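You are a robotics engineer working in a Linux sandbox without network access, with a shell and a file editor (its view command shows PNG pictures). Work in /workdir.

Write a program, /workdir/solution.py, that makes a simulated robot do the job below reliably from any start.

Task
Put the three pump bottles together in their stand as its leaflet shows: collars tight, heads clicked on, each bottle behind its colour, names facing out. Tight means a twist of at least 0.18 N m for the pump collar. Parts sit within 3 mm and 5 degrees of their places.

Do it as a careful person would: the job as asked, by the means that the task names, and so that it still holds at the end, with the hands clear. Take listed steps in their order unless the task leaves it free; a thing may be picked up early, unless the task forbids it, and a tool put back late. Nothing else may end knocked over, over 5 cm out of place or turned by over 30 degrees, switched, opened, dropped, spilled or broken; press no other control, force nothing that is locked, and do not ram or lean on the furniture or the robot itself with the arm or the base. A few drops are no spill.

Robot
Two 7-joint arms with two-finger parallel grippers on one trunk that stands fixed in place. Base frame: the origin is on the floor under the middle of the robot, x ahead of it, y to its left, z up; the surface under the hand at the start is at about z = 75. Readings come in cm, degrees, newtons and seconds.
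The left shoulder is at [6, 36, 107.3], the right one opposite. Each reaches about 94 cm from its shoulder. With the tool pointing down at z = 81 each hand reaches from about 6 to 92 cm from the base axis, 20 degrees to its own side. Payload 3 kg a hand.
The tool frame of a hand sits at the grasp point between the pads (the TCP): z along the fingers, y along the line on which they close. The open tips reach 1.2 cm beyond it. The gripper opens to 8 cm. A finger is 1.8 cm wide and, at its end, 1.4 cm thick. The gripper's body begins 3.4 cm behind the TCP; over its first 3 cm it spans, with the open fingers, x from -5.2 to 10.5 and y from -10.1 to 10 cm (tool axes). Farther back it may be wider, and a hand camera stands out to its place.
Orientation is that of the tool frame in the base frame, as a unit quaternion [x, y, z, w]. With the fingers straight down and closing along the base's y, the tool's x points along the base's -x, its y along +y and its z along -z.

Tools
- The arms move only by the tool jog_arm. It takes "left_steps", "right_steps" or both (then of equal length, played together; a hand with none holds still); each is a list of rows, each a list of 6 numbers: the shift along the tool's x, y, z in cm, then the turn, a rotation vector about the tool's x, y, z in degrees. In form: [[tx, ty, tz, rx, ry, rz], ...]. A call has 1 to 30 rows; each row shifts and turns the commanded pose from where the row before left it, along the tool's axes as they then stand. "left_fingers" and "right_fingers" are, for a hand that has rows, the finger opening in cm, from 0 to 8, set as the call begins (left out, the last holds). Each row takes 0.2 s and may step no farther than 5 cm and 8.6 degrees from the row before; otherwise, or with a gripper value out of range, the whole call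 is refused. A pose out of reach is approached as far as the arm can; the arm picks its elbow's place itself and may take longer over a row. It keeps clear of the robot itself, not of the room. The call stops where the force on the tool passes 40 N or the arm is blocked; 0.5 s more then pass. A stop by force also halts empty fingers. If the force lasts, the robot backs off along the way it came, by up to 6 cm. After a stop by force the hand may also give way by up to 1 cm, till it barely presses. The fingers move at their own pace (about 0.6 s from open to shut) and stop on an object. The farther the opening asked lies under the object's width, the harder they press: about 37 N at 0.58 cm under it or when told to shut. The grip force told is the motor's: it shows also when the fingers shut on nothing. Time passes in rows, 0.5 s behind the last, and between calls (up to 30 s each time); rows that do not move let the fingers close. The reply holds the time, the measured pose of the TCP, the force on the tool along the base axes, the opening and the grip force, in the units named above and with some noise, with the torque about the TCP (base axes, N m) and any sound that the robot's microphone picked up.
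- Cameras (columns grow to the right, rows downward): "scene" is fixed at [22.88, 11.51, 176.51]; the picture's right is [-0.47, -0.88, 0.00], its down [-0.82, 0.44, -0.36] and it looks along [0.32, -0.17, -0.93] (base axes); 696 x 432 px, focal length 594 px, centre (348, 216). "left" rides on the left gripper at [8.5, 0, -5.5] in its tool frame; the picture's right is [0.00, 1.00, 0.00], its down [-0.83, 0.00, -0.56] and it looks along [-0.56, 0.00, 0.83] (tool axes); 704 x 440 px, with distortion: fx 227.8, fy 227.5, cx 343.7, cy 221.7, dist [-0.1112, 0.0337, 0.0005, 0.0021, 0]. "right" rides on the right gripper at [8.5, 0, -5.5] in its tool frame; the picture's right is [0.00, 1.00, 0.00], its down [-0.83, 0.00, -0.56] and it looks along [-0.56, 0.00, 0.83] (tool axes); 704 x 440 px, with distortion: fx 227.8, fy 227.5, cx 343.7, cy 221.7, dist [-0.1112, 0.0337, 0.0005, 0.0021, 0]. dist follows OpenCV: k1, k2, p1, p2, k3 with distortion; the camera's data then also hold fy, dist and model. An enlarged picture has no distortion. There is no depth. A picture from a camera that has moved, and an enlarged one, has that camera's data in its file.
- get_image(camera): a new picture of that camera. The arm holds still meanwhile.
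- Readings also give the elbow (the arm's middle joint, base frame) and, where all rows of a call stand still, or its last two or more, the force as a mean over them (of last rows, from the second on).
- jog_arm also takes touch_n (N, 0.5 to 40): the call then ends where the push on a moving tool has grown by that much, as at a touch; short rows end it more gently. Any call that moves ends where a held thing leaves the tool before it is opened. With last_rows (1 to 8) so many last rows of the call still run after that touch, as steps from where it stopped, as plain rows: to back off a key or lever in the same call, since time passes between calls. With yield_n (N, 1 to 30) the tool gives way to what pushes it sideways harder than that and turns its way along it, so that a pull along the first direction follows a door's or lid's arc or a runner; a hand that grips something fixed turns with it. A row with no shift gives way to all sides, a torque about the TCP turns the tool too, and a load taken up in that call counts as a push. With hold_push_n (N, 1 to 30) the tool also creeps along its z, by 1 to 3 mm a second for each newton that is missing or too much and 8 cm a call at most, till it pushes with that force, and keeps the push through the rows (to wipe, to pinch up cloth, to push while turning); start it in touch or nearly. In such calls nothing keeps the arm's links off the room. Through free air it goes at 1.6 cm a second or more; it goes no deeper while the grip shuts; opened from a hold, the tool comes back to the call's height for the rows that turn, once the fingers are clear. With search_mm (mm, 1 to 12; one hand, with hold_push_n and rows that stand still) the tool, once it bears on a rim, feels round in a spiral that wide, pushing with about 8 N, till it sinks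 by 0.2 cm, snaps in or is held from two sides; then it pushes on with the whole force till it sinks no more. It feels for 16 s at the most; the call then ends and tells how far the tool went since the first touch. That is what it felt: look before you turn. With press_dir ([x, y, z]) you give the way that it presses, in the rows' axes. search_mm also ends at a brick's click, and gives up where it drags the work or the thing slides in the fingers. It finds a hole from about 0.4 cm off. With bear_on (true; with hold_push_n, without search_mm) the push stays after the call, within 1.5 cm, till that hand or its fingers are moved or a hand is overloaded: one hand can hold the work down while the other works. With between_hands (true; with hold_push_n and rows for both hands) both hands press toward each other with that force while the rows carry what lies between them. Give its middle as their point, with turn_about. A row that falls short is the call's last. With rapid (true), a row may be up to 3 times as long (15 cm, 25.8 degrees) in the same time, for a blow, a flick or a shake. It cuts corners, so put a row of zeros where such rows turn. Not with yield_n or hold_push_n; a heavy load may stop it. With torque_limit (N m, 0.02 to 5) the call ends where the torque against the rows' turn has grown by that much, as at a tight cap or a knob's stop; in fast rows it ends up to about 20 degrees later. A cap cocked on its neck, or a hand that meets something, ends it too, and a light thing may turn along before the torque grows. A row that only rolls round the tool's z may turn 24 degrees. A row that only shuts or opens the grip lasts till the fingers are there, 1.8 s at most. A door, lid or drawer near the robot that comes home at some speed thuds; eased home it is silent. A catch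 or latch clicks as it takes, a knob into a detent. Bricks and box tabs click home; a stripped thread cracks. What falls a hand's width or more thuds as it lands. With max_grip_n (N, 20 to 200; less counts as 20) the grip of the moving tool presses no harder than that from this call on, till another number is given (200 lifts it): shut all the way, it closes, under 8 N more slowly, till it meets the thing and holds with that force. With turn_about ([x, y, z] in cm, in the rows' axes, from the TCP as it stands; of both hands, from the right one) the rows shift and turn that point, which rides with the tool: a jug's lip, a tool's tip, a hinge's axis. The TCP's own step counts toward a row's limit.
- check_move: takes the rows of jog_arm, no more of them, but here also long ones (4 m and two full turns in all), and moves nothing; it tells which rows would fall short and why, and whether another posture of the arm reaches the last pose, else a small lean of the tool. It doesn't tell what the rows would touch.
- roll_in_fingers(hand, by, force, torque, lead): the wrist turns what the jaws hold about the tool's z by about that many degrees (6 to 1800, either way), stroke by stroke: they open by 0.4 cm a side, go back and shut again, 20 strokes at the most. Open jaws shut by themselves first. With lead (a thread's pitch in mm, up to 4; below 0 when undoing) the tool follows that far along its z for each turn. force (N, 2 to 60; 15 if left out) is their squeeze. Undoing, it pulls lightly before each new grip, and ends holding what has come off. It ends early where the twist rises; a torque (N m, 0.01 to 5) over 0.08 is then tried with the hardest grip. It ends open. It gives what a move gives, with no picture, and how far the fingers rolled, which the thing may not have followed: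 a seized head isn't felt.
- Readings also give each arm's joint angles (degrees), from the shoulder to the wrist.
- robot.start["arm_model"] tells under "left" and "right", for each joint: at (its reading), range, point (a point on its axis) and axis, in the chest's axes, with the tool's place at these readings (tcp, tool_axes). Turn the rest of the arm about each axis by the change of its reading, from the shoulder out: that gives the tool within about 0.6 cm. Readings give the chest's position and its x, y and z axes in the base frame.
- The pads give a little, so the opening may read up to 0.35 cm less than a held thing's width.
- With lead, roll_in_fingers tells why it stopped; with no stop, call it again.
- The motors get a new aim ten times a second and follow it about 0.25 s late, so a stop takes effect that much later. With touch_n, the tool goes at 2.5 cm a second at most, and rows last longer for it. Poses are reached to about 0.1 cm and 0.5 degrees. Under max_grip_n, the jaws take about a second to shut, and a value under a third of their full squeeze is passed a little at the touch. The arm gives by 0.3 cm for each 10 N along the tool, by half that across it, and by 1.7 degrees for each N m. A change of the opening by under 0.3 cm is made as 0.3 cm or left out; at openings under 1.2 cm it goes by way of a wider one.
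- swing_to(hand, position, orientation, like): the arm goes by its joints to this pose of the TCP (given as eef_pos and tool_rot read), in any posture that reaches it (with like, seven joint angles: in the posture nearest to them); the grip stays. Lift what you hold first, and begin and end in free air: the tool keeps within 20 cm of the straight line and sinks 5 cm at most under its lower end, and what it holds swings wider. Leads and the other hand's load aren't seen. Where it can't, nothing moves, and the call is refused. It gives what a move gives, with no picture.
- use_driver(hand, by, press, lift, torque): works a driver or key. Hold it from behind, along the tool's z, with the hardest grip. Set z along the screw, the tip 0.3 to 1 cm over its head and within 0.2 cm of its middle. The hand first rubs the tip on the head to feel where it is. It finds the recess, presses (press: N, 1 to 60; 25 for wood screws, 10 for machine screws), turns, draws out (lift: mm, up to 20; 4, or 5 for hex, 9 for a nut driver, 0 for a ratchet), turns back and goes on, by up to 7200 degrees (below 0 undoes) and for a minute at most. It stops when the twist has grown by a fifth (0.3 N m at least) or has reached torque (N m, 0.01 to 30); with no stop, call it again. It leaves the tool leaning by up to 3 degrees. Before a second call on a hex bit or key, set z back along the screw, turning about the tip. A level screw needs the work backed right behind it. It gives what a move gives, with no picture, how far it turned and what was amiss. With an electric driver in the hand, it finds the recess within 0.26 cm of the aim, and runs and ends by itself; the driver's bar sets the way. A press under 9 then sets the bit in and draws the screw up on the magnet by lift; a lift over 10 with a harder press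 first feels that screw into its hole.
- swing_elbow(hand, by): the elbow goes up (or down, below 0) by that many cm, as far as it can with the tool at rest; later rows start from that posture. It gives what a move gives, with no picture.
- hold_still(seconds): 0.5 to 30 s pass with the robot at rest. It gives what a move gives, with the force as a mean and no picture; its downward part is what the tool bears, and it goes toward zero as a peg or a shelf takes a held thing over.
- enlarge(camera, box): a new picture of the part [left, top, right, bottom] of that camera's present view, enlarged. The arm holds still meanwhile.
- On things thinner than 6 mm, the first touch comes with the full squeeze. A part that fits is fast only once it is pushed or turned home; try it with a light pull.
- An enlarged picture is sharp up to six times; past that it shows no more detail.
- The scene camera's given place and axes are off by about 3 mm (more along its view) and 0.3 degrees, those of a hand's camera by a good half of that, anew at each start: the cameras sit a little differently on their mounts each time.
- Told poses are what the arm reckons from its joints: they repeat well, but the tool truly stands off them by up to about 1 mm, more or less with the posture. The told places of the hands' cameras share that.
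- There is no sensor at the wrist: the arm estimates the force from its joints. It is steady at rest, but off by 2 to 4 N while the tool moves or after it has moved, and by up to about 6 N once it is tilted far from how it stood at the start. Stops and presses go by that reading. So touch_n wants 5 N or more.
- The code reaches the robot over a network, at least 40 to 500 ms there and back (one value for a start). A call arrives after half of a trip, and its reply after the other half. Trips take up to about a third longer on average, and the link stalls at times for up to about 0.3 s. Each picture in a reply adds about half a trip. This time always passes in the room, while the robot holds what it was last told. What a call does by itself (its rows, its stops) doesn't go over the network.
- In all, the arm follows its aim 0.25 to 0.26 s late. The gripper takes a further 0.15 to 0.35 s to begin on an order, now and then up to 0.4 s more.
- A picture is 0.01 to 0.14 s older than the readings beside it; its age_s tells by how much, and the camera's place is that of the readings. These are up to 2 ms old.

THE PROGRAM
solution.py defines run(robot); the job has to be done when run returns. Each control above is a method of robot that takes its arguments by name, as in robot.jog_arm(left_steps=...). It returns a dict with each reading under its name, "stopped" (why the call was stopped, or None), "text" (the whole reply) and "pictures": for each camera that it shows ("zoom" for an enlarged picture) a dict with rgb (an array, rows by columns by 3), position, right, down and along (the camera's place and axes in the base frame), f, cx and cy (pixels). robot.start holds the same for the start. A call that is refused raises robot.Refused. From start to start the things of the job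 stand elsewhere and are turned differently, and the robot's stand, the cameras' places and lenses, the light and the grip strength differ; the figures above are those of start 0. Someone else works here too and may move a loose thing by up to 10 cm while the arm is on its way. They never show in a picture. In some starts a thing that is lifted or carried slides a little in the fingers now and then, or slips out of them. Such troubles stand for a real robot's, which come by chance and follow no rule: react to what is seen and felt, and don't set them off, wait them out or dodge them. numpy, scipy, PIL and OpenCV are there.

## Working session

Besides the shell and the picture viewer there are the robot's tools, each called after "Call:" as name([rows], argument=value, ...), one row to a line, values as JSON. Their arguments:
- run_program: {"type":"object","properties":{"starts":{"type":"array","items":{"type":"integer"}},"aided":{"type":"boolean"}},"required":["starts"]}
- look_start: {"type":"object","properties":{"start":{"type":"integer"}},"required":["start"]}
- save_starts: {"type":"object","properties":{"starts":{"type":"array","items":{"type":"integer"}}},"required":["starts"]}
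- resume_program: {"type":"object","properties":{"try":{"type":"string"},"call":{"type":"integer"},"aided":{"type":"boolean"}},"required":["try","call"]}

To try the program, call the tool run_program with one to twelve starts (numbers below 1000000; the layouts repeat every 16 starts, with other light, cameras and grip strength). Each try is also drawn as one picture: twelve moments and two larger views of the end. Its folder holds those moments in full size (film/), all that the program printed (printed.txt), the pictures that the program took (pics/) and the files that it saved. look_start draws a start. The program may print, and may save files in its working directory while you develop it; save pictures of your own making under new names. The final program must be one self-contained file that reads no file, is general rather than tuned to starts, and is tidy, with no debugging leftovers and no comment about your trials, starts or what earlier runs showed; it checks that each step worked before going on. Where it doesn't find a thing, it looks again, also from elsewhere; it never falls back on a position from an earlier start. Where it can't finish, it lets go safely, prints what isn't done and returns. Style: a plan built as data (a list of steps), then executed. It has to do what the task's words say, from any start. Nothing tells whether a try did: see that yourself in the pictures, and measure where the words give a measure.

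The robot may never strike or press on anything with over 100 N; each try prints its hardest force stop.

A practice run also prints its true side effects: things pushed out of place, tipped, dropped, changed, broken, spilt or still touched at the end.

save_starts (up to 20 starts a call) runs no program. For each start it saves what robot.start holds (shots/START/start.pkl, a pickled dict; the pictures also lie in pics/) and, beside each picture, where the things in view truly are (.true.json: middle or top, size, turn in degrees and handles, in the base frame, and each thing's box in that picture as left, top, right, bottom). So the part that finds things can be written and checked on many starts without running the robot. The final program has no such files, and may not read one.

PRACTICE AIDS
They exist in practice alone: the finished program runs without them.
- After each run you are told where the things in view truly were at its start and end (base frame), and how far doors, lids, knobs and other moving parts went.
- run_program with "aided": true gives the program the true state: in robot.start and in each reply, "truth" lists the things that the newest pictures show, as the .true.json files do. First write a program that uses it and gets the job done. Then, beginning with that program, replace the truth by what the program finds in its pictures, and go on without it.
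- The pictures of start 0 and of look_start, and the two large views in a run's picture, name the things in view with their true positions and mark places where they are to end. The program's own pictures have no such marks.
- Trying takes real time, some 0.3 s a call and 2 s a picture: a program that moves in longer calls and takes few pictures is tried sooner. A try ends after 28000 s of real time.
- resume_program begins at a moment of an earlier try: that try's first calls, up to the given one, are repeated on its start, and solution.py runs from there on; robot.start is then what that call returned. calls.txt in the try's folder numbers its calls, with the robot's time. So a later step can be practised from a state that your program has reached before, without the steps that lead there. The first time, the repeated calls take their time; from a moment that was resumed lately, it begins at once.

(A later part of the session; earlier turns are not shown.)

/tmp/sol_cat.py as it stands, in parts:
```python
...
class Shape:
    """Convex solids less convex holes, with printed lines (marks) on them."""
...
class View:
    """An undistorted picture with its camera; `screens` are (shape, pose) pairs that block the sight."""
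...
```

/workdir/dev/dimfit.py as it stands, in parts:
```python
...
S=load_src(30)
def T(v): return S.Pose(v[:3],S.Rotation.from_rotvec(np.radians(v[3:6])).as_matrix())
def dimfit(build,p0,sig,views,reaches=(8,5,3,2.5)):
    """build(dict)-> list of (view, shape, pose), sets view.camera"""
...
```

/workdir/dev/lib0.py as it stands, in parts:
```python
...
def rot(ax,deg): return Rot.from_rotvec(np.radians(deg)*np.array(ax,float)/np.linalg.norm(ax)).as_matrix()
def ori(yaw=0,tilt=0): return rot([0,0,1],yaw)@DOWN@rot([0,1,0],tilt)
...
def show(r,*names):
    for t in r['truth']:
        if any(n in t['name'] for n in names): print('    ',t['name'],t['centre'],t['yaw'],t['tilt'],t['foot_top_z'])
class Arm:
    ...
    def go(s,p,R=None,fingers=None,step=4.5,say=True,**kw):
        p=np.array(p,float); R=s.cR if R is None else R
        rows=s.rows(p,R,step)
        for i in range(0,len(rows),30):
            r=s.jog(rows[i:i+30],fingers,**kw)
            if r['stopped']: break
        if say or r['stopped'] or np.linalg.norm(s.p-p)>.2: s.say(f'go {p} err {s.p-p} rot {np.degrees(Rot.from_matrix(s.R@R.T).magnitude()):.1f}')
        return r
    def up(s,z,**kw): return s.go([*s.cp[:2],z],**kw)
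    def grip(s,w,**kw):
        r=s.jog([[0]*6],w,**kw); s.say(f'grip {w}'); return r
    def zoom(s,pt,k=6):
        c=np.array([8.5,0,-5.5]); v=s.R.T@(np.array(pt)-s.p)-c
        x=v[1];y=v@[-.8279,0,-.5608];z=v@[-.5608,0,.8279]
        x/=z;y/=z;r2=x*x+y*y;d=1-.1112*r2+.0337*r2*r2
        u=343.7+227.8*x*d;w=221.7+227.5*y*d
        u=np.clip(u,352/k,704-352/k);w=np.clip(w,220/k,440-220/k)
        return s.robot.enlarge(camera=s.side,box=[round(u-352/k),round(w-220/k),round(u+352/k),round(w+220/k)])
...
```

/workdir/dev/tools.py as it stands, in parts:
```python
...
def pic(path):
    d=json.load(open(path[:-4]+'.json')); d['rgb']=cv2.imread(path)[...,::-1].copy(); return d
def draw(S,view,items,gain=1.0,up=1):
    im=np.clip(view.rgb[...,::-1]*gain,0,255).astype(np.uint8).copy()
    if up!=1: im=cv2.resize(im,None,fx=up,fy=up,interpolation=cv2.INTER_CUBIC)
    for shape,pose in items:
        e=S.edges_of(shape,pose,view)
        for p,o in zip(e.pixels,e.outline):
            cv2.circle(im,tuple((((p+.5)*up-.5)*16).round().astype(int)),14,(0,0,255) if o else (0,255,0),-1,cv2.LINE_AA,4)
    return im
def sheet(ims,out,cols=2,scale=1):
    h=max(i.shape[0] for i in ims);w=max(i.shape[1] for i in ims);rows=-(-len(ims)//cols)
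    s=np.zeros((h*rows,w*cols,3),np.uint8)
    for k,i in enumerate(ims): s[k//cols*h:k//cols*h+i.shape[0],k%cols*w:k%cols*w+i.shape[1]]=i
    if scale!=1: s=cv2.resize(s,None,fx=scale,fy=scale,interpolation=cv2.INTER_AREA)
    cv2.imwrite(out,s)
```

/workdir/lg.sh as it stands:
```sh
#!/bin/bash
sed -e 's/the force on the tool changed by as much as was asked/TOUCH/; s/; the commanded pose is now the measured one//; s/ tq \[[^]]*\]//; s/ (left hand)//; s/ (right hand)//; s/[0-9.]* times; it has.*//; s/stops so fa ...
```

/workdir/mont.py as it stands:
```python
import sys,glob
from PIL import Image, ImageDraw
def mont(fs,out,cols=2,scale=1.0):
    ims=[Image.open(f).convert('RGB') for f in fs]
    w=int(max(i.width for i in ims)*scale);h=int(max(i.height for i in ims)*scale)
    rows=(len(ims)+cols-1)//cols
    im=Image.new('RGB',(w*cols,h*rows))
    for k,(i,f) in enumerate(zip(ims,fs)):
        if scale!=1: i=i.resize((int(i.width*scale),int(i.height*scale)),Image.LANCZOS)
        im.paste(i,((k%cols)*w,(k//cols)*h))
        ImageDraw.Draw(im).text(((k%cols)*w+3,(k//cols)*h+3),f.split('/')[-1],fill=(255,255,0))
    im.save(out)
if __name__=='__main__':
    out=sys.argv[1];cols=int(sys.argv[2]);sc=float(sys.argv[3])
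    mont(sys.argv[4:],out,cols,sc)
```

Call:
resume_program(try="012_start2", call=167, aided=true)

```text
start 2: the program ran to its end; ended at 323 s after 25 calls; force stops 0; side effects: none; picture: runs/014_start2/film.png
truly, at the start (base frame, cm): refill bottle middle [61.0, 13.5, 82.4], turned -90.0 degrees; pump chamber middle [61.0, -21.5, 82.5], turned -90.0 degrees; pump spring middle [41.4, 16.6, 77.7], turned -12.0 degrees; pump piston middle [41.1, 26.8, 78.3], turned 110.0 degrees; refill bottle middle [61.0, 21.9, 82.4], turned -86.0 degrees; pump chamber middle [61.0, -29.0, 82.5], turned -90.0 degrees; pump spring middle [52.2, 34.6, 77.7], turned 128.0 degrees; pump piston middle [36.4, 0.7, 78.3], turned -17.0 degrees; refill bottle middle [61.0, 30.3, 82.4], turned -93.0 degrees; pump chamber middle [61.0, -36.5, 82.5], turned -90.0 degrees; pump spring middle [40.1, 35.1, 77.7], turned -55.0 degrees; pump piston middle [53.8, 13.3, 78.3], turned 70.0 degrees; drip tray middle [42.3, -1.3, 77.0], turned 98.0 degrees; name strip middle [38.5, 21.0, 77.6], turned -90.0 degrees; pump collar middle [51.8, -23.3, 77.6], turned -93.0 degrees; pump head middle [42.1, -21.5, 77.2], turned -90.0 degrees
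truly, at the end (base frame, cm): refill bottle middle [58.7, 3.4, 83.2], turned -90.0 degrees; pump spring middle [41.4, 16.6, 77.7], turned -12.0 degrees; pump piston middle [41.1, 26.8, 78.3], turned 110.0 degrees; refill bottle middle [58.7, -3.9, 83.2], turned -90.0 degrees; pump chamber middle [61.0, -29.0, 82.5], turned -90.0 degrees; pump piston middle [36.4, 0.7, 78.3], turned -17.0 degrees; refill bottle middle [58.7, -11.5, 83.2], turned -90.0 degrees; pump chamber middle [61.0, -36.5, 82.5], turned -90.0 degrees; pump spring middle [40.1, 35.1, 77.7], turned -55.0 degrees; pump piston middle [58.8, 3.5, 91.5], turned 70.0 degrees; drip tray middle [42.3, -1.3, 77.0], turned 98.0 degrees; name strip middle [38.5, 21.0, 77.6], turned -90.0 degrees; pump collar middle [58.7, 3.4, 89.6], turned -108.0 degrees; pump head middle [57.5, 3.6, 93.6], turned -90.0 degrees; pump collar middle [52.0, -29.0, 77.6], turned -90.0 degrees; pump head middle [42.1, -29.0, 77.2], turned -90.0 degrees
```

```bash
cd /workdir && ./lg.sh runs/014_start2/log.txt 160; ls runs/014_start2/pics/*.png; python3 mont.py v/a.png 2 1 $(ls runs/014_start2/pics/*zoom.png | head -6); python3 mont.py v/b.png 2 1 $(ls runs/014_start2/pics/*zoom.png | tail -8)
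```

```text
r 297.3 go [ 48. -12. 104.] err [-0.01 0.03 -0.06] rot 0.2 p [ 47.99 -11.97 103.94] f [ 0.7 1.3 -0.7] w 8.0 0.1 
r 300.3 go [ 43.5 -13. 92. ] err [0.04 0. 0. ] rot 0.5 p [ 43.54 -13. 92. ] f [ 0.6 1.4 -0.4] w 8.0 0.1 
r 302.1 go [ 43.5 -13. 84. ] err [-0.02 0.01 0.01] rot 0.1 p [ 43.48 -12.99 84.01] f [ 1.3 2.1 -0.6] w 8.0 0.0 
r 303.8 go [ 43.5 -13. 92. ] err [-0.05 0.04 0.05] rot 0.3 p [ 43.45 -12.96 92.05] f [ 0.1 2.2 -1. ] w 8.0 0.0 
r 306.8 go [45. -5. 88.] err [0. 0.04 0.09] rot 0.3 p [45. -4.96 88.09] f [-0.7 2. 0.5] w 8.0 0.1 
r 308.8 go [46. -4. 88.] err [-0.02 0.06 0.05] rot 0.1 p [45.98 -3.94 88.05] f [ 0.3 1.7 -0.3] w 8.0 0.1 
r 312.8 go [ 53. -15. 90.] err [-0.06 0.01 0. ] rot 0.2 p [ 52.94 -14.99 90. ] f [ 0.2 1.6 -1.2] w 8.0 0.2 
r 316.6 go [ 50. -24. 105.] err [ 0.03 -0.05 0.01] rot 0.5 p [ 50.03 -24.05 105.01] f [-0.2 2.7 -1.4] w 8.0 0.1 
l 318.2 go [40. 21. 90.] err [-0.03 0.04 0.02] rot 0.3 p [39.97 21.04 90.02] f [-0.6 1.8 -0.8] w 8.0 0.0 
l 322.0 go [39. 33. 88.] err [ 0. -0.01 -0.03] rot 0.2 p [39. 32.99 87.97] f [ 1.6 1.3 -0.6] w 8.0 0.0 
runs/014_start2/pics/205_scene.png
runs/014_start2/pics/209_zoom.png
runs/014_start2/pics/210_zoom.png
runs/014_start2/pics/212_zoom.png
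runs/014_start2/pics/213_zoom.png
runs/014_start2/pics/216_zoom.png
runs/014_start2/pics/217_zoom.png
runs/014_start2/pics/219_zoom.png
runs/014_start2/pics/220_zoom.png
runs/014_start2/pics/223_zoom.png
runs/014_start2/pics/224_zoom.png
runs/014_start2/pics/227_zoom.png
runs/014_start2/pics/228_zoom.png
runs/014_start2/pics/230_zoom.png
runs/014_start2/pics/231_zoom.png
```

View /workdir/v/a.png

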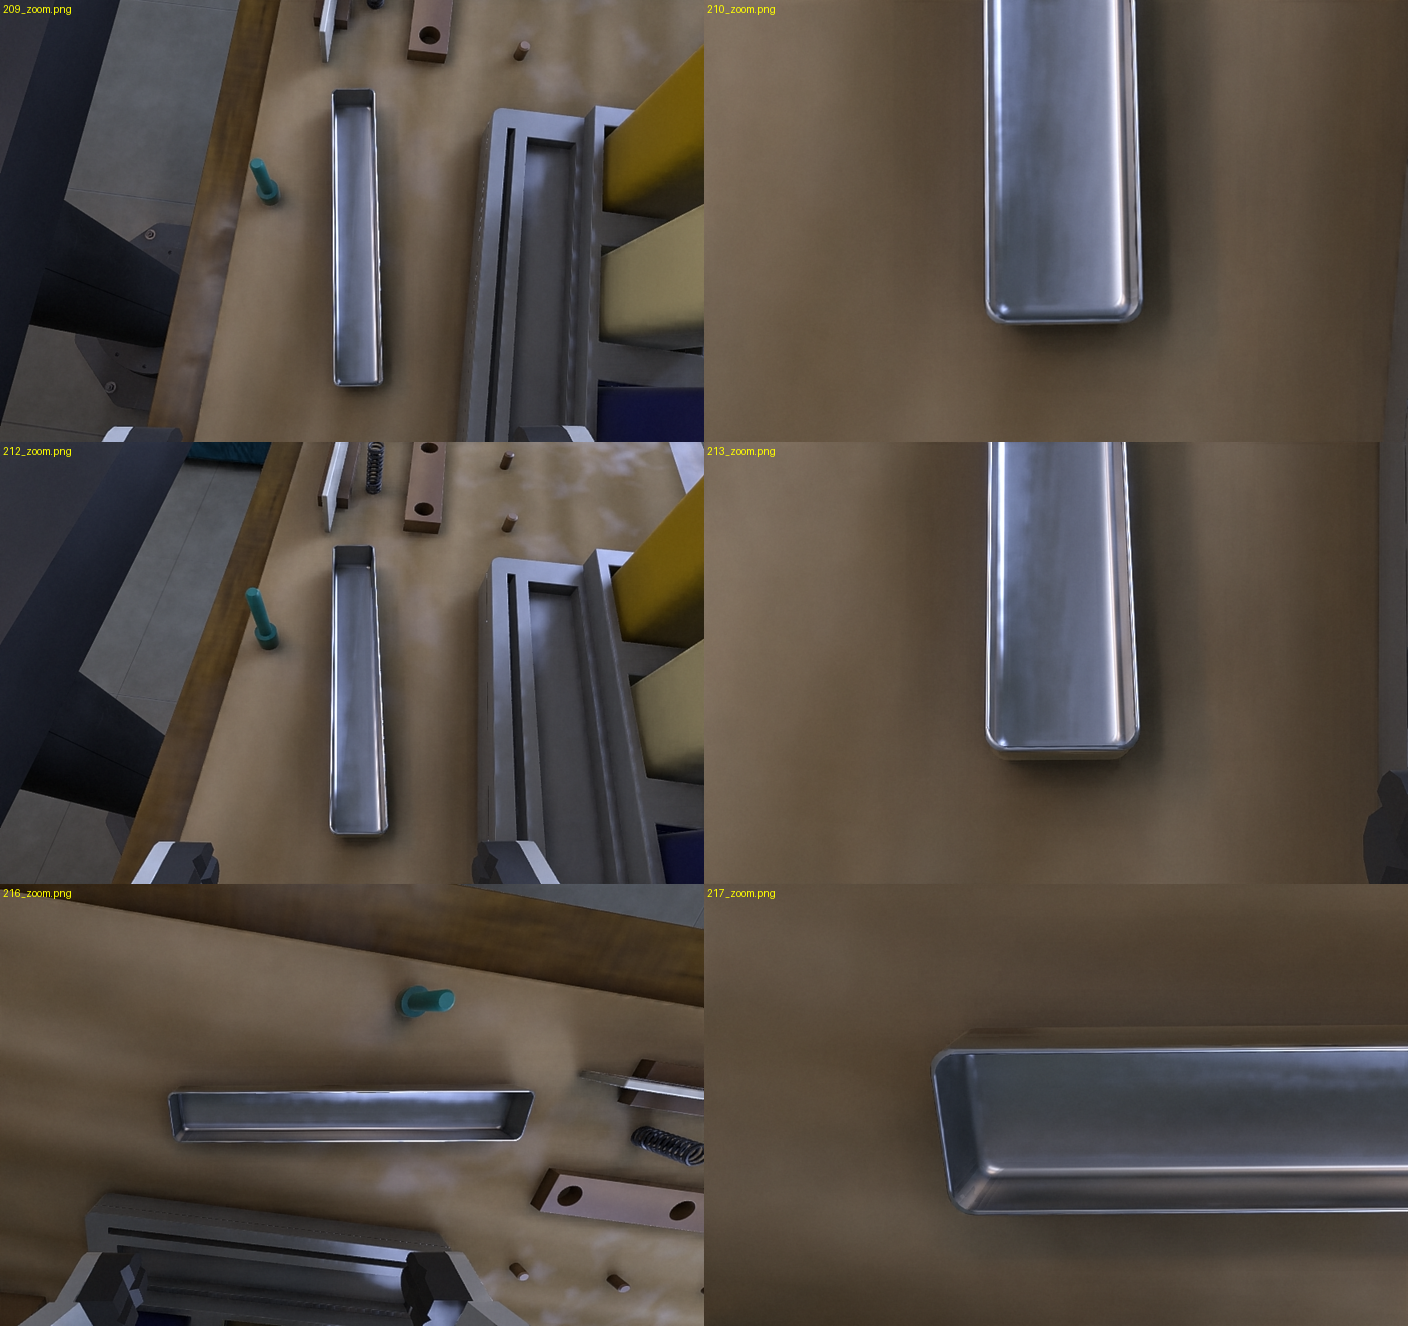

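View /workdir/v/b.png

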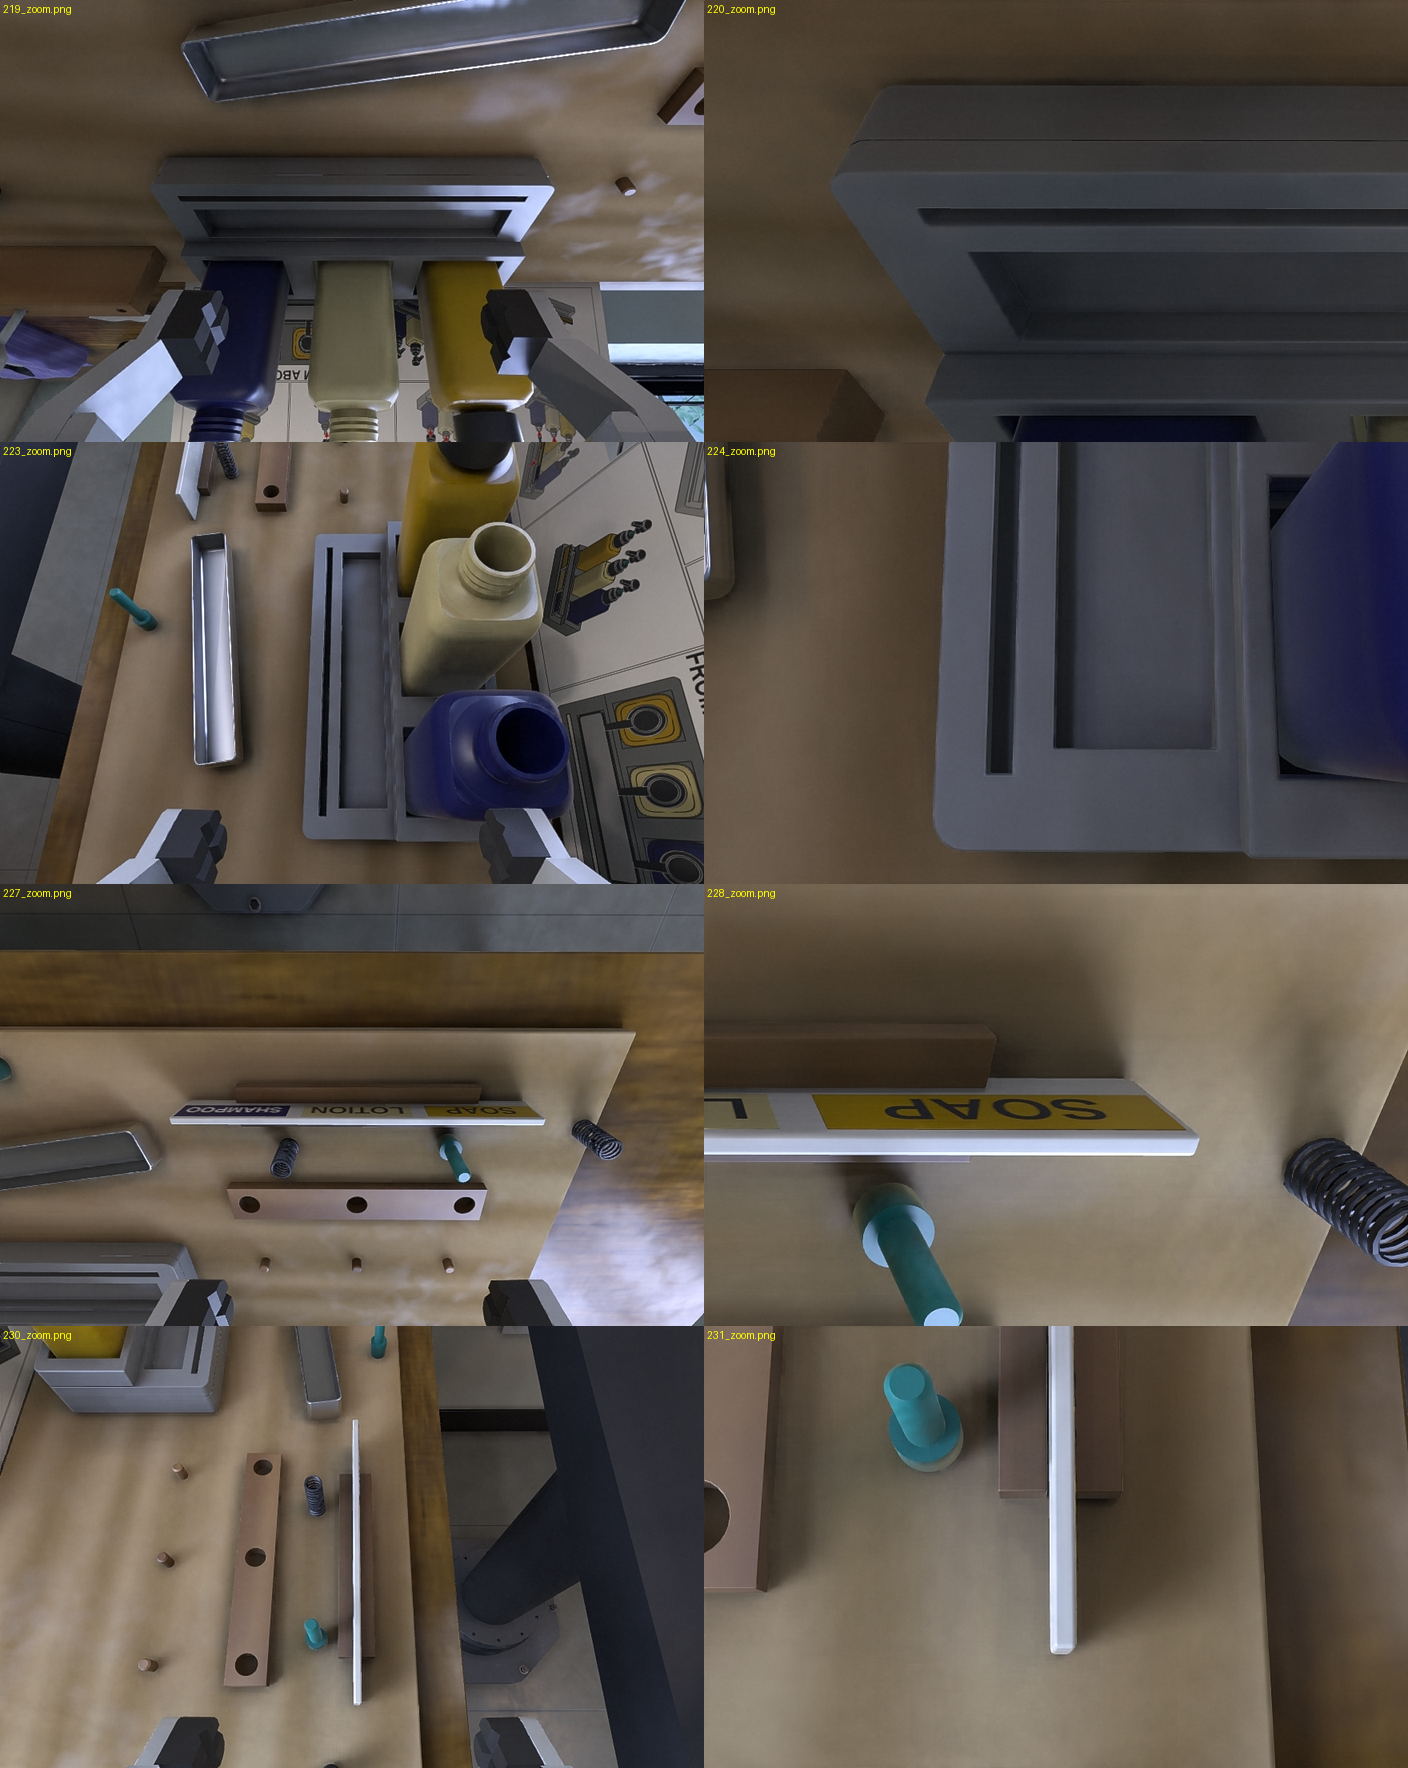

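```bash
cd /workdir/dev && cat > fit_tray.py <<'EOF'
from dimfit import *
P=lambda k:S.View(pic(f'../runs/014_start2/pics/{k}_zoom.png'))
vt=[P(k) for k in (209,210,212,213,216,217,219,223)]
vs=[P(k) for k in (209,212,219,220,223,224)]
def stand(d):
    top=S.box(d['xs'],d['xb'],-d['W'],d['W'],d['zl']-.01,d['zt'],creases=[1])
    base=S.box(d['xf'],d['xb'],-d['W'],d['W'],0,d['zl'],r=.8,creases=[1])
    holes=[S.box(d['r0'],d['r1'],-d['rl'],d['rl'],d['rz'],d['zl'],creases=[0,1]),S.box(d['s0'],d['s1'],-d['sl'],d['sl'],.8,d['zl'],creases=[1])]
    return S.Shape([top,base],holes)
def tray(d):
    return S.Shape([S.box(-d['tw'],d['tw'],-d['tl'],d['tl'],d['th']-.05,d['th'],r=d['tr'],creases=[1])])
p0=dict(xs=-3.3,xb=3.54,W=11.52,zl=2.0,zt=3.2,xf=-9.0,r0=-6.8,r1=-3.77,rl=9.7,rz=1.2,s0=-8.04,s1=-7.55,sl=10.17,x=58.76,y=-4.0,z=76.2,yaw=0,c0=0,c1=0,c2=0,c3=0,c4=0,c5=0,
  tw=1.4,tl=9.5,th=1.7,tr=.4,tx=42.3,ty=-1.3,tyaw=8)
sig={k:.2 for k in p0}; sig['z']=.001; sig['xb']=.001; sig['tyaw']=1; sig['yaw']=1; sig['r1']=.01
scr=[(S.Shape([S.box(-2.6,2.6,-10.1,10.1,0,13)]),T([58.76,-4,77,0,0,0]))]
for v in vs: v.screens=scr
def build(d):
    sh=stand(d);po=T([d['x'],d['y'],d['z'],0,0,d['yaw']]);E=T([d[f'c{k}'] for k in range(6)])
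    tr=tray(d);tp=T([d['tx'],d['ty'],76.2,0,0,d['tyaw']])
    for v in vs+vt: v.camera=v.told@E
    return [(v,sh,po) for v in vs]+[(v,tr,tp) for v in vt]
d=dimfit(build,p0,sig,None,(12,10,8,5,3,2.5,2.5))
b=build(d)
sheet([draw(S,v,[(sh,po)],1.4) for v,sh,po in [b[3],b[5],b[7],b[11]]],'../v/a.png')
EOF
python3 fit_tray.py
```

```text
reach 12 n 4339 median 1.823
reach 10 n 4343 median 1.097
reach 8 n 4299 median 1.11
reach 5 n 4259 median 0.831
reach 3 n 4078 median 0.499
reach 2.5 n 4128 median 0.423
reach 2.5 n 4473 median 0.402
xs=-3.356(0.014) xb=3.540(0.001) W=11.440(0.010) zl=2.196(0.008) zt=3.347(0.012) xf=-8.963(0.013) r0=-6.782(0.013) r1=-3.771(0.010) rl=9.659(0.010) rz=1.333(0.024) s0=-8.015(0.014) s1=-7.530(0.013) sl=10.112(0.026) x=58.989(0.014) y=-3.992(0.009) z=76.200(0.001) yaw=-0.240(0.041) c0=0.039(0.009) c1=-0.038(0.005) c2=0.215(0.012) c3=0.248(0.016) c4=0.086(0.022) c5=0.009(0.037) tw=1.394(0.002) tl=9.479(0.011) th=1.376(0.015) tr=0.537(0.015) tx=42.509(0.005) ty=-1.274(0.011) tyaw=8.394(0.048)
```

View /workdir/v/a.png

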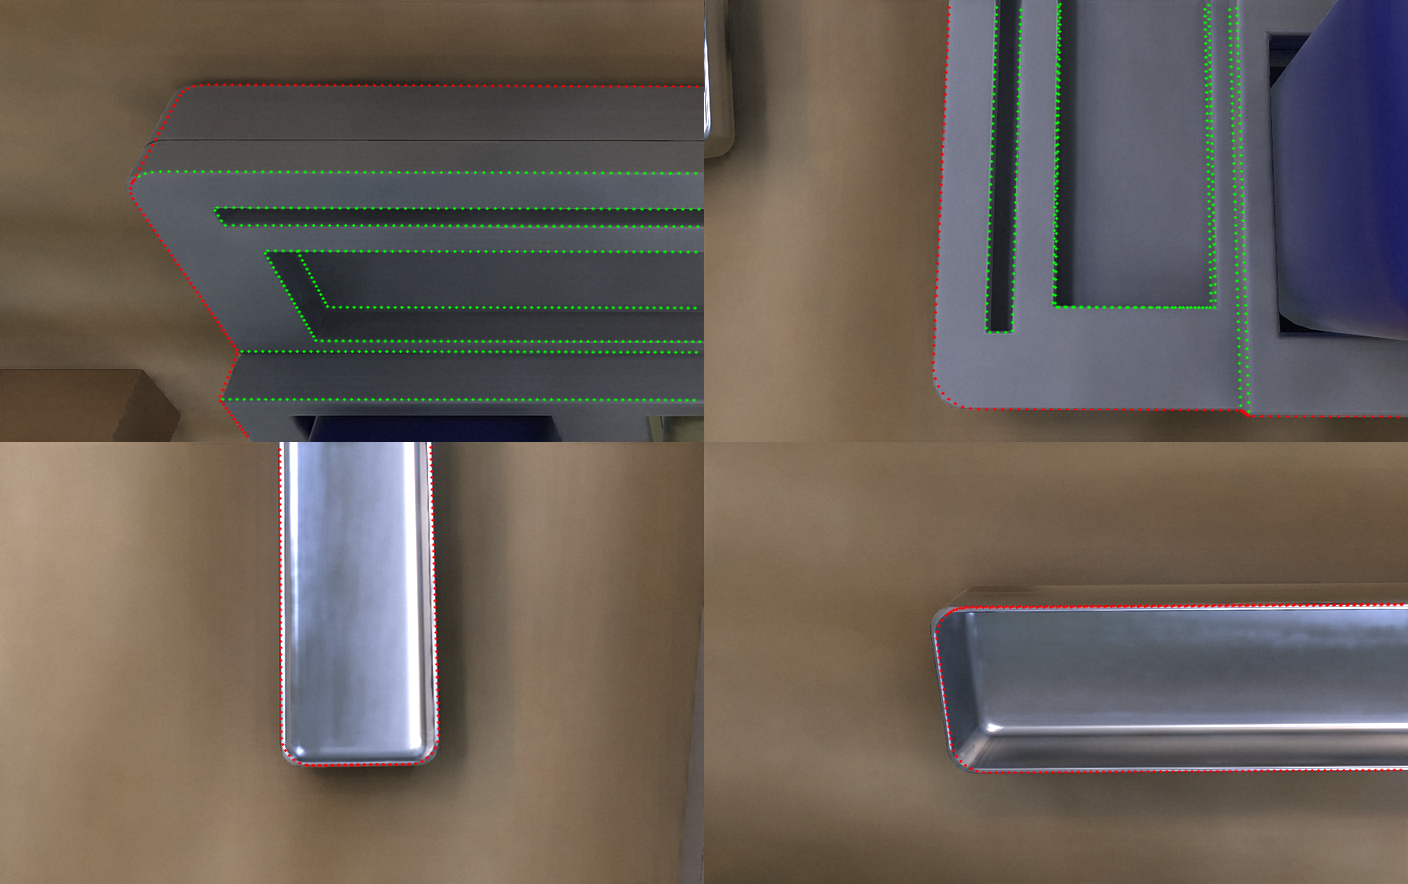

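```bash
cd /workdir && cat > dev/e6.py <<'EOF'
def fr(c,yaw,v): return np.array([*c,0])+rot([0,0,1],yaw)@np.array(v,float)
def run(robot):
    r=robot.hold_still(seconds=.5); robot.start.update(r)
    R=Arm(robot,'right'); L=Arm(robot,'left')
    R.go([48,-12,104],ori(0,0),fingers=0)
    R.go([47,-6,82]); R.up(78.2); R.up(77,touch_n=6,step=.2); R.up(82)
    R.go([50.1,-6,82]); R.up(80.2); R.up(79,touch_n=6,step=.2); R.up(84)
    T=[42.3,-1.3]; S=[58.76,-4.0]
    R.go([44,-10,88],ori(-45,20),fingers=1.2)
    R.go(fr(T,8.3,[-1.36,-8.76,84]),ori(-81.7,55)); R.up(78.6,step=1.5,touch_n=10); R.zoom(R.p,3); R.grip(0); show(R.zoom(R.p,3),'tray')
    R.up(84,step=1.5); show(R.zoom([*T,82],1.6),'tray')
    R.go(fr(S,0,[-5.28-1.36,-8.76,84]),ori(-90,55),step=2); show(R.zoom([53.5,-4,80],1.6),'tray','bottle')
    R.up(81.2,step=1,touch_n=8); show(R.zoom([53.5,-4,78],1.6),'tray')
    R.up(79.4,step=.2,touch_n=6); show(R.zoom([53.5,-4,78],1.6),'tray')
    R.grip(1.2); show(R.zoom([53.5,-4,78],1.6),'tray'); R.up(83,step=1); show(R.zoom([53.5,-4,78],1.6),'tray','bottle')
    R.go([48,-22,86]); R.go([50,-24,105],ori(0,0))
    N=[38.5,21]
    L.go([38.5,30.3,90],ori(90,50),fingers=1.6); L.up(79.7,step=1.5,touch_n=10); L.zoom(L.p,3); L.grip(0); show(L.zoom(L.p,3),'strip')
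    L.up(86,step=1.5); show(L.zoom([*N,84],1.6),'strip')
    L.go(fr(S,0,[-7.79,9.3,86]),step=2);  show(L.zoom([51,-4,80],1.6),'strip')
    L.up(82.6,step=1,touch_n=8); show(L.zoom([51,-4,80],1.6),'strip')
    L.up(80.0,step=.2,touch_n=6); show(L.zoom([51,-4,80],1.6),'strip')
    L.grip(1.6); L.up(85); show(L.zoom([51,-4,80],1.6),'strip','tray','bottle')
EOF
cat dev/lib0.py dev/e6.py > solution.py
```

```text
(no output)
```

Call:
resume_program(try="012_start2", call=167, aided=true)

```text
start 2: the program ran to its end; ended at 354 s after 46 calls; force stops 0; side effects: none; picture: runs/015_start2/film.png
truly, at the start (base frame, cm): refill bottle middle [61.0, 13.5, 82.4], turned -90.0 degrees; pump chamber middle [61.0, -21.5, 82.5], turned -90.0 degrees; pump spring middle [41.4, 16.6, 77.7], turned -12.0 degrees; pump piston middle [41.1, 26.8, 78.3], turned 110.0 degrees; refill bottle middle [61.0, 21.9, 82.4], turned -86.0 degrees; pump chamber middle [61.0, -29.0, 82.5], turned -90.0 degrees; pump spring middle [52.2, 34.6, 77.7], turned 128.0 degrees; pump piston middle [36.4, 0.7, 78.3], turned -17.0 degrees; refill bottle middle [61.0, 30.3, 82.4], turned -93.0 degrees; pump chamber middle [61.0, -36.5, 82.5], turned -90.0 degrees; pump spring middle [40.1, 35.1, 77.7], turned -55.0 degrees; pump piston middle [53.8, 13.3, 78.3], turned 70.0 degrees; drip tray middle [42.3, -1.3, 77.0], turned 98.0 degrees; name strip middle [38.5, 21.0, 77.6], turned -90.0 degrees; pump collar middle [51.8, -23.3, 77.6], turned -93.0 degrees; pump head middle [42.1, -21.5, 77.2], turned -90.0 degrees
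truly, at the end (base frame, cm): refill bottle middle [58.9, 3.3, 83.2], turned -86.0 degrees; pump spring middle [41.4, 16.6, 77.7], turned -12.0 degrees; pump piston middle [41.1, 26.8, 78.3], turned 110.0 degrees; refill bottle middle [59.4, -4.0, 83.2], turned -86.0 degrees; pump chamber middle [61.0, -29.0, 82.5], turned -90.0 degrees; pump piston middle [36.4, 0.7, 78.3], turned -17.0 degrees; refill bottle middle [60.0, -11.4, 83.2], turned -85.0 degrees; pump chamber middle [61.0, -36.5, 82.5], turned -90.0 degrees; pump spring middle [40.1, 35.1, 77.7], turned -55.0 degrees; pump piston middle [58.9, 3.4, 91.5], turned 74.0 degrees; drip tray middle [53.4, -4.0, 79.4], turned 90.0 degrees; name strip middle [50.9, -4.0, 80.0], turned -90.0 degrees; pump collar middle [58.9, 3.3, 89.6], turned -104.0 degrees; pump head middle [57.7, 3.4, 93.6], turned -86.0 degrees; pump collar middle [52.0, -29.0, 77.6], turned -90.0 degrees; pump head middle [42.1, -29.0, 77.2], turned -90.0 degrees
```

```bash
cd /workdir && ./lg.sh runs/015_start2/log.txt 200; ls runs/015_start2/pics/*zoom.png | wc -l; python3 mont.py v/a.png 3 .7 $(ls runs/015_start2/pics/*zoom.png)
```

```text
r 297.3 go [ 48. -12. 104.] err [-0.01 -0.01 -0.01] rot 0.2 p [ 47.99 -12.01 103.99] f [ 0.7 1.4 -0.5] w 0.0 22.1 
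r 299.1 go [47. -6. 82.] err [ 0. 0.02 -0.01] rot 0.1 p [47. -5.98 81.99] f [-1.4 2.3 1.1] w 0.0 22.0 
r 300.0 go [47. -6. 78.2] err [-0.05 0.06 0.04] rot 0.1 p [46.95 -5.94 78.24] f [-1.3 1.4 0.5] w 0.0 21.8 
r 302.1 go [47. -6. 77.] err [0. 0.04 0.48] rot 0.1 p [47. -5.96 77.48] f [0.4 1.5 1.5] w 0.0 21.7 stopped in row 7: TOUCH
r 303.1 go [47. -5.96 82. ] err [-0.03 -0.01 -0.02] rot 0.1 p [46.97 -5.97 81.98] f [ 0.2 1. -0.1] w 0.0 21.1 
r 304.0 go [50.1 -6. 82. ] err [-0.04 -0.05 -0.01] rot 0.1 p [50.06 -6.05 81.99] f [-0.9 1.2 -0.1] w 0.0 21.8 
r 304.9 go [50.1 -6. 80.2] err [ 0. -0.03 -0.02] rot 0.0 p [50.1 -6.03 80.18] f [-0.5 1. 1.7] w 0.0 21.9 
r 306.3 go [50.1 -6. 79. ] err [-0.05 -0.06 0.86] rot 0.0 p [50.05 -6.06 79.86] f [-0.7 1.7 1.5] w 0.0 21.6 stopped in row 4: TOUCH
r 307.2 go [50.05 -6.06 84. ] err [-0.01 -0.07 0. ] rot 0.0 p [50.04 -6.13 84. ] f [-0.1 1.8 -0.4] w 0.0 21.9 
r 309.3 go [ 44. -10. 88.] err [0.03 0.02 0.05] rot 0.2 p [44.03 -9.98 88.05] f [ 0.2 2.2 -0.2] w 1.2 0.1 
r 311.4 go [ 42.22 -10.16 84. ] err [0.03 0.04 0.03] rot 0.3 p [ 42.25 -10.12 84.03] f [-0.4 1.9 0.9] w 1.2 0.0 
r 314.2 go [ 42.22 -10.16 78.6 ] err [ 0.03 -0.03 0. ] rot 0.2 p [ 42.25 -10.19 78.6 ] f [0.2 3.9 2.3] w 1.2 0.1 
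r 315.8 grip 0 p [ 42.25 -10.2 78.61] f [1.2 2.8 0. ] w 0.27 27.9 
 drip tray [42.2, -1.4, 77.0] 98.0 0 [76.2, 77.9]
r 317.5 go [ 42.22 -10.16 84. ] err [ 0. -0.04 0.06] rot 0.2 p [ 42.22 -10.2 84.06] f [ 1.4 2.8 -1.5] w 0.27 28.7 
 drip tray [42.2, -1.4, 82.4] 98.0 0 [81.6, 83.3]
r 319.6 go [ 52.12 -12.76 84. ] err [ 0.07 0.02 -0.06] rot 0.3 p [ 52.19 -12.74 83.94] f [-0.7 1.6 -0.3] w 0.27 28.5 
 refill bottle [58.9, 3.3, 83.2] -86.0 0 [77.0, 89.4]
 refill bottle [59.4, -4.0, 83.2] -86.0 0 [77.0, 89.4]
 refill bottle [60.0, -11.4, 83.2] -85.0 0 [77.0, 89.4]
 drip tray [53.4, -4.0, 82.4] 90.0 0 [81.5, 83.2]
r 321.6 go [ 52.12 -12.76 81.2 ] err [0.07 0.04 0.02] rot 0.3 p [ 52.19 -12.72 81.22] f [ 1.4 1. -1.8] w 0.27 27.8 
 drip tray [53.4, -4.0, 79.6] 90.0 0 [78.8, 80.5]
r 323.2 go [ 52.12 -12.76 79.4 ] err [0.04 0.04 1.62] rot 0.3 p [ 52.16 -12.72 81.02] f [0.3 1.6 0. ] w 0.27 28.1 stopped in row 3: TOUCH
 drip tray [53.4, -4.0, 79.5] 90.0 0 [78.6, 80.3]
r 324.8 grip 1.2 p [ 52.16 -12.71 81.02] f [ 0.1 2. -0.6] w 1.25 0.0 
 drip tray [53.4, -4.0, 79.4] 90.0 0 [78.6, 80.3]
r 326.1 go [ 52.16 -12.72 83. ] err [-0.03 -0.02 -0.02] rot 0.1 p [ 52.13 -12.74 82.98] f [ 1.7 3.4 -1.2] w 1.25 0.0 
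 refill bottle [58.9, 3.3, 83.2] -86.0 0 [77.0, 89.4]
 refill bottle [59.4, -4.0, 83.2] -86.0 0 [77.0, 89.4]
 refill bottle [60.0, -11.4, 83.2] -85.0 0 [77.0, 89.4]
 drip tray [53.4, -4.0, 79.4] 90.0 0 [78.6, 80.3]
r 327.9 go [ 48. -22. 86.] err [ 0.06 -0.01 0.02] rot 0.4 p [ 48.06 -22.01 86.02] f [ 0.3 2.6 -1. ] w 1.25 0.1 
r 331.1 go [ 50. -24. 105.] err [0.09 0. 0.04] rot 0.6 p [ 50.09 -24. 105.04] f [-1.7 1.4 0.7] w 1.25 0.0 
l 334.4 go [38.5 30.3 90. ] err [ 0.04 0.01 -0.01] rot 0.2 p [38.54 30.31 89.99] f [ 2.2 0.5 -0.5] w 1.61 0.1 
l 339.2 go [38.5 30.3 79.7] err [ 0.08 -0.04 -0.02] rot 0.2 p [38.58 30.26 79.68] f [ 0.8 0.7 -1.7] w 1.61 0.0 
l 340.7 grip 0 p [38.57 30.26 79.69] f [ 1.1 0.3 -1.4] w 0.32 28.0 
 name strip [38.5, 21.0, 77.6] -90.0 1 [76.2, 79.0]
l 342.6 go [38.5 30.3 86. ] err [ 0.02 -0.01 -0.01] rot 0.0 p [38.52 30.29 85.99] f [ 1.5 -0.5 -3.1] w 0.32 27.9 
 name strip [38.5, 21.0, 83.9] -90.0 1 [82.5, 85.3]
l 346.4 go [50.97 5.3 86. ] err [ 0.01 -0.08 -0.02] rot 0.2 p [50.98 5.22 85.98] f [ 2.1 2.6 -2.9] w 0.32 27.7 
 name strip [50.9, -4.0, 83.9] -90.0 1 [82.5, 85.3]
l 348.6 go [50.97 5.3 82.6 ] err [ 0.04 -0.07 -0.02] rot 0.1 p [51.01 5.23 82.58] f [ 1.2 1.3 -1.5] w 0.32 28.1 
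 name strip [51.0, -4.0, 80.5] -90.0 1 [79.1, 81.9]
l 350.7 go [50.97 5.3 80. ] err [ 0.01 -0.09 2.12] rot 0.1 p [50.98 5.21 82.12] f [ 2.7 -1.1 -1. ] w 0.32 28.4 stopped in row 6: TOUCH
 name strip [51.0, -4.0, 80.0] -90.0 1 [78.6, 81.4]
l 352.4 grip 1.6 p [50.97 5.2 82.11] f [ 2.9 0.3 -3.3] w 1.61 0.1 
l 353.3 go [50.98 5.21 85. ] err [0.03 0.04 0.04] rot 0.1 p [51.01 5.25 85.04] f [ 0.7 1.8 -2.6] w 1.61 0.1 
 refill bottle [58.9, 3.3, 83.2] -86.0 0 [77.0, 89.4]
 refill bottle [59.4, -4.0, 83.2] -86.0 0 [77.0, 89.4]
 refill bottle [60.0, -11.4, 83.2] -85.0 0 [77.0, 89.4]
 drip tray [53.4, -4.0, 79.4] 90.0 0 [78.6, 80.3]
 name strip [51.0, -4.0, 80.0] -90.0 1 [78.6, 81.4]
15
```

View /workdir/v/a.png

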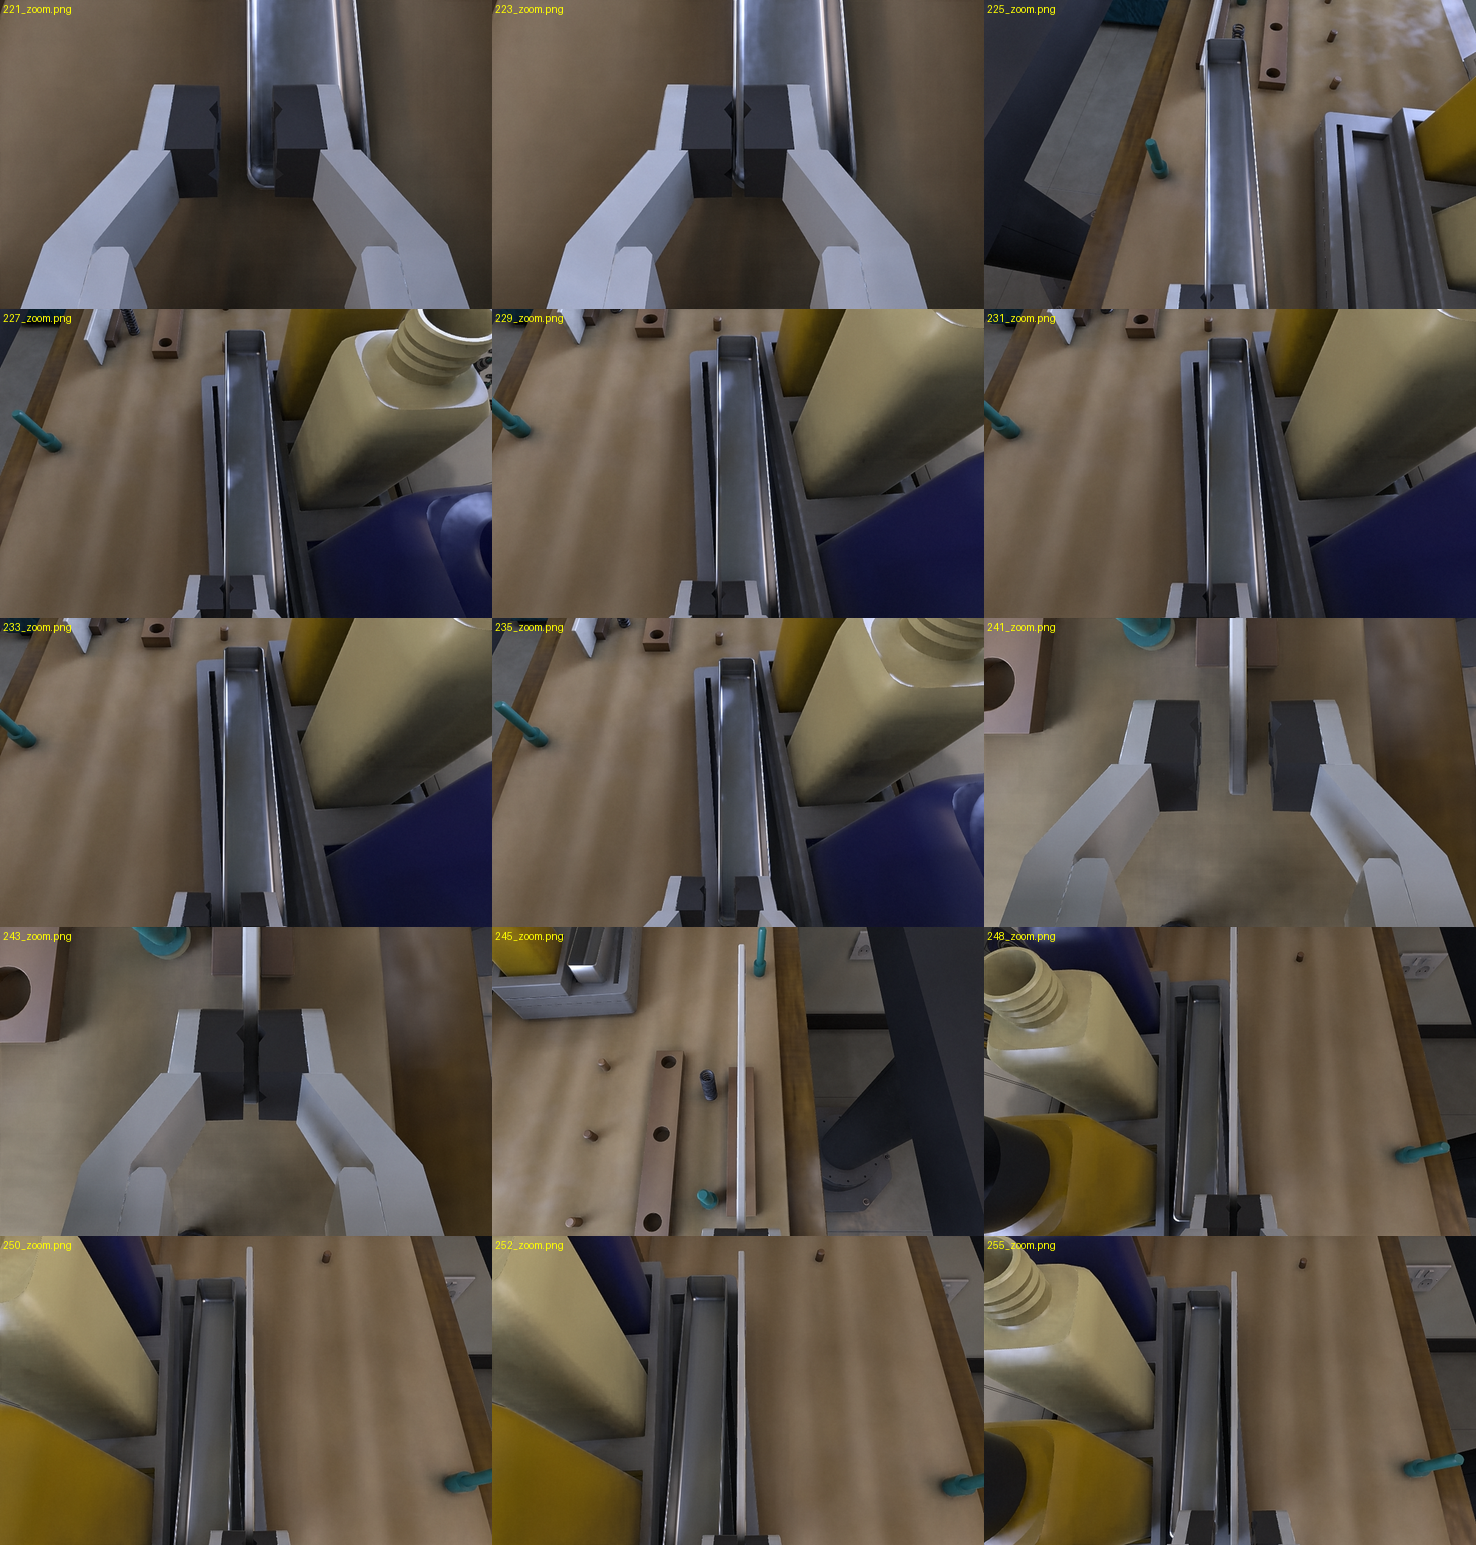

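```bash
cd /workdir && cat > dev/e6.py <<'EOF'
def fr(c,yaw,v): return np.array([*c,0])+rot([0,0,1],yaw)@np.array(v,float)
def run(robot):
    r=robot.hold_still(seconds=.5); robot.start.update(r)
    R=Arm(robot,'right'); L=Arm(robot,'left')
    R.go([48,-12,104],ori(0,0),fingers=1.2)
    T=[42.3,-1.3]; S=[58.78,-4.0]
    R.go([44,-10,88],ori(-45,20),fingers=1.2)
    R.go(fr(T,8.3,[-1.36,-8.76,84]),ori(-81.7,55)); R.up(78.6,step=1.5,touch_n=10); R.grip(0)
    R.up(84,step=1.5); R.go([44,-16,84],ori(-90,55)); R.go([52,-16,84])
    R.go(fr(S,0,[-5.28-1.36,-8.76,84]),ori(-90,55),step=1); show(R.zoom([53.5,-4,80],1.6),'tray','bottle')
    R.up(81.4,step=1,touch_n=8); show(R.zoom([53.5,-4,78],1.6),'tray')
    R.up(79.4,step=.2,touch_n=6); show(R.zoom([53.5,-4,78],1.6),'tray')
    R.grip(1.2); show(R.zoom([53.5,-4,78],1.6),'tray'); R.up(83,step=1); show(R.zoom([53.5,-4,78],1.6),'tray','bottle')
    R.go([48,-22,86]); R.go([50,-24,105],ori(0,0))
    N=[38.5,21]
    L.go([38.5,30.3,90],ori(90,50),fingers=1.6); L.up(79.7,step=1.5,touch_n=10); L.grip(0)
    L.up(86,step=1.5); L.go([51,10,86])
    L.go(fr(S,0,[-7.79,9.3,86]),step=2);  show(L.zoom([51,-4,80],1.6),'strip')
    L.up(82.6,step=1,touch_n=8); show(L.zoom([51,-4,80],1.6),'strip')
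    L.up(80.0,step=.2,touch_n=6); show(L.zoom([51,-4,80],1.6),'strip')
    L.grip(1.6); L.up(85); show(L.zoom([51,-4,80],1.6),'strip','tray','bottle')
    L.go([44,12,88]); L.go([44,0,90],ori(0,-10)); L.zoom([51,-4,80],1.6)
EOF
cat dev/lib0.py dev/e6.py > solution.py
```

```text
(no output)
```

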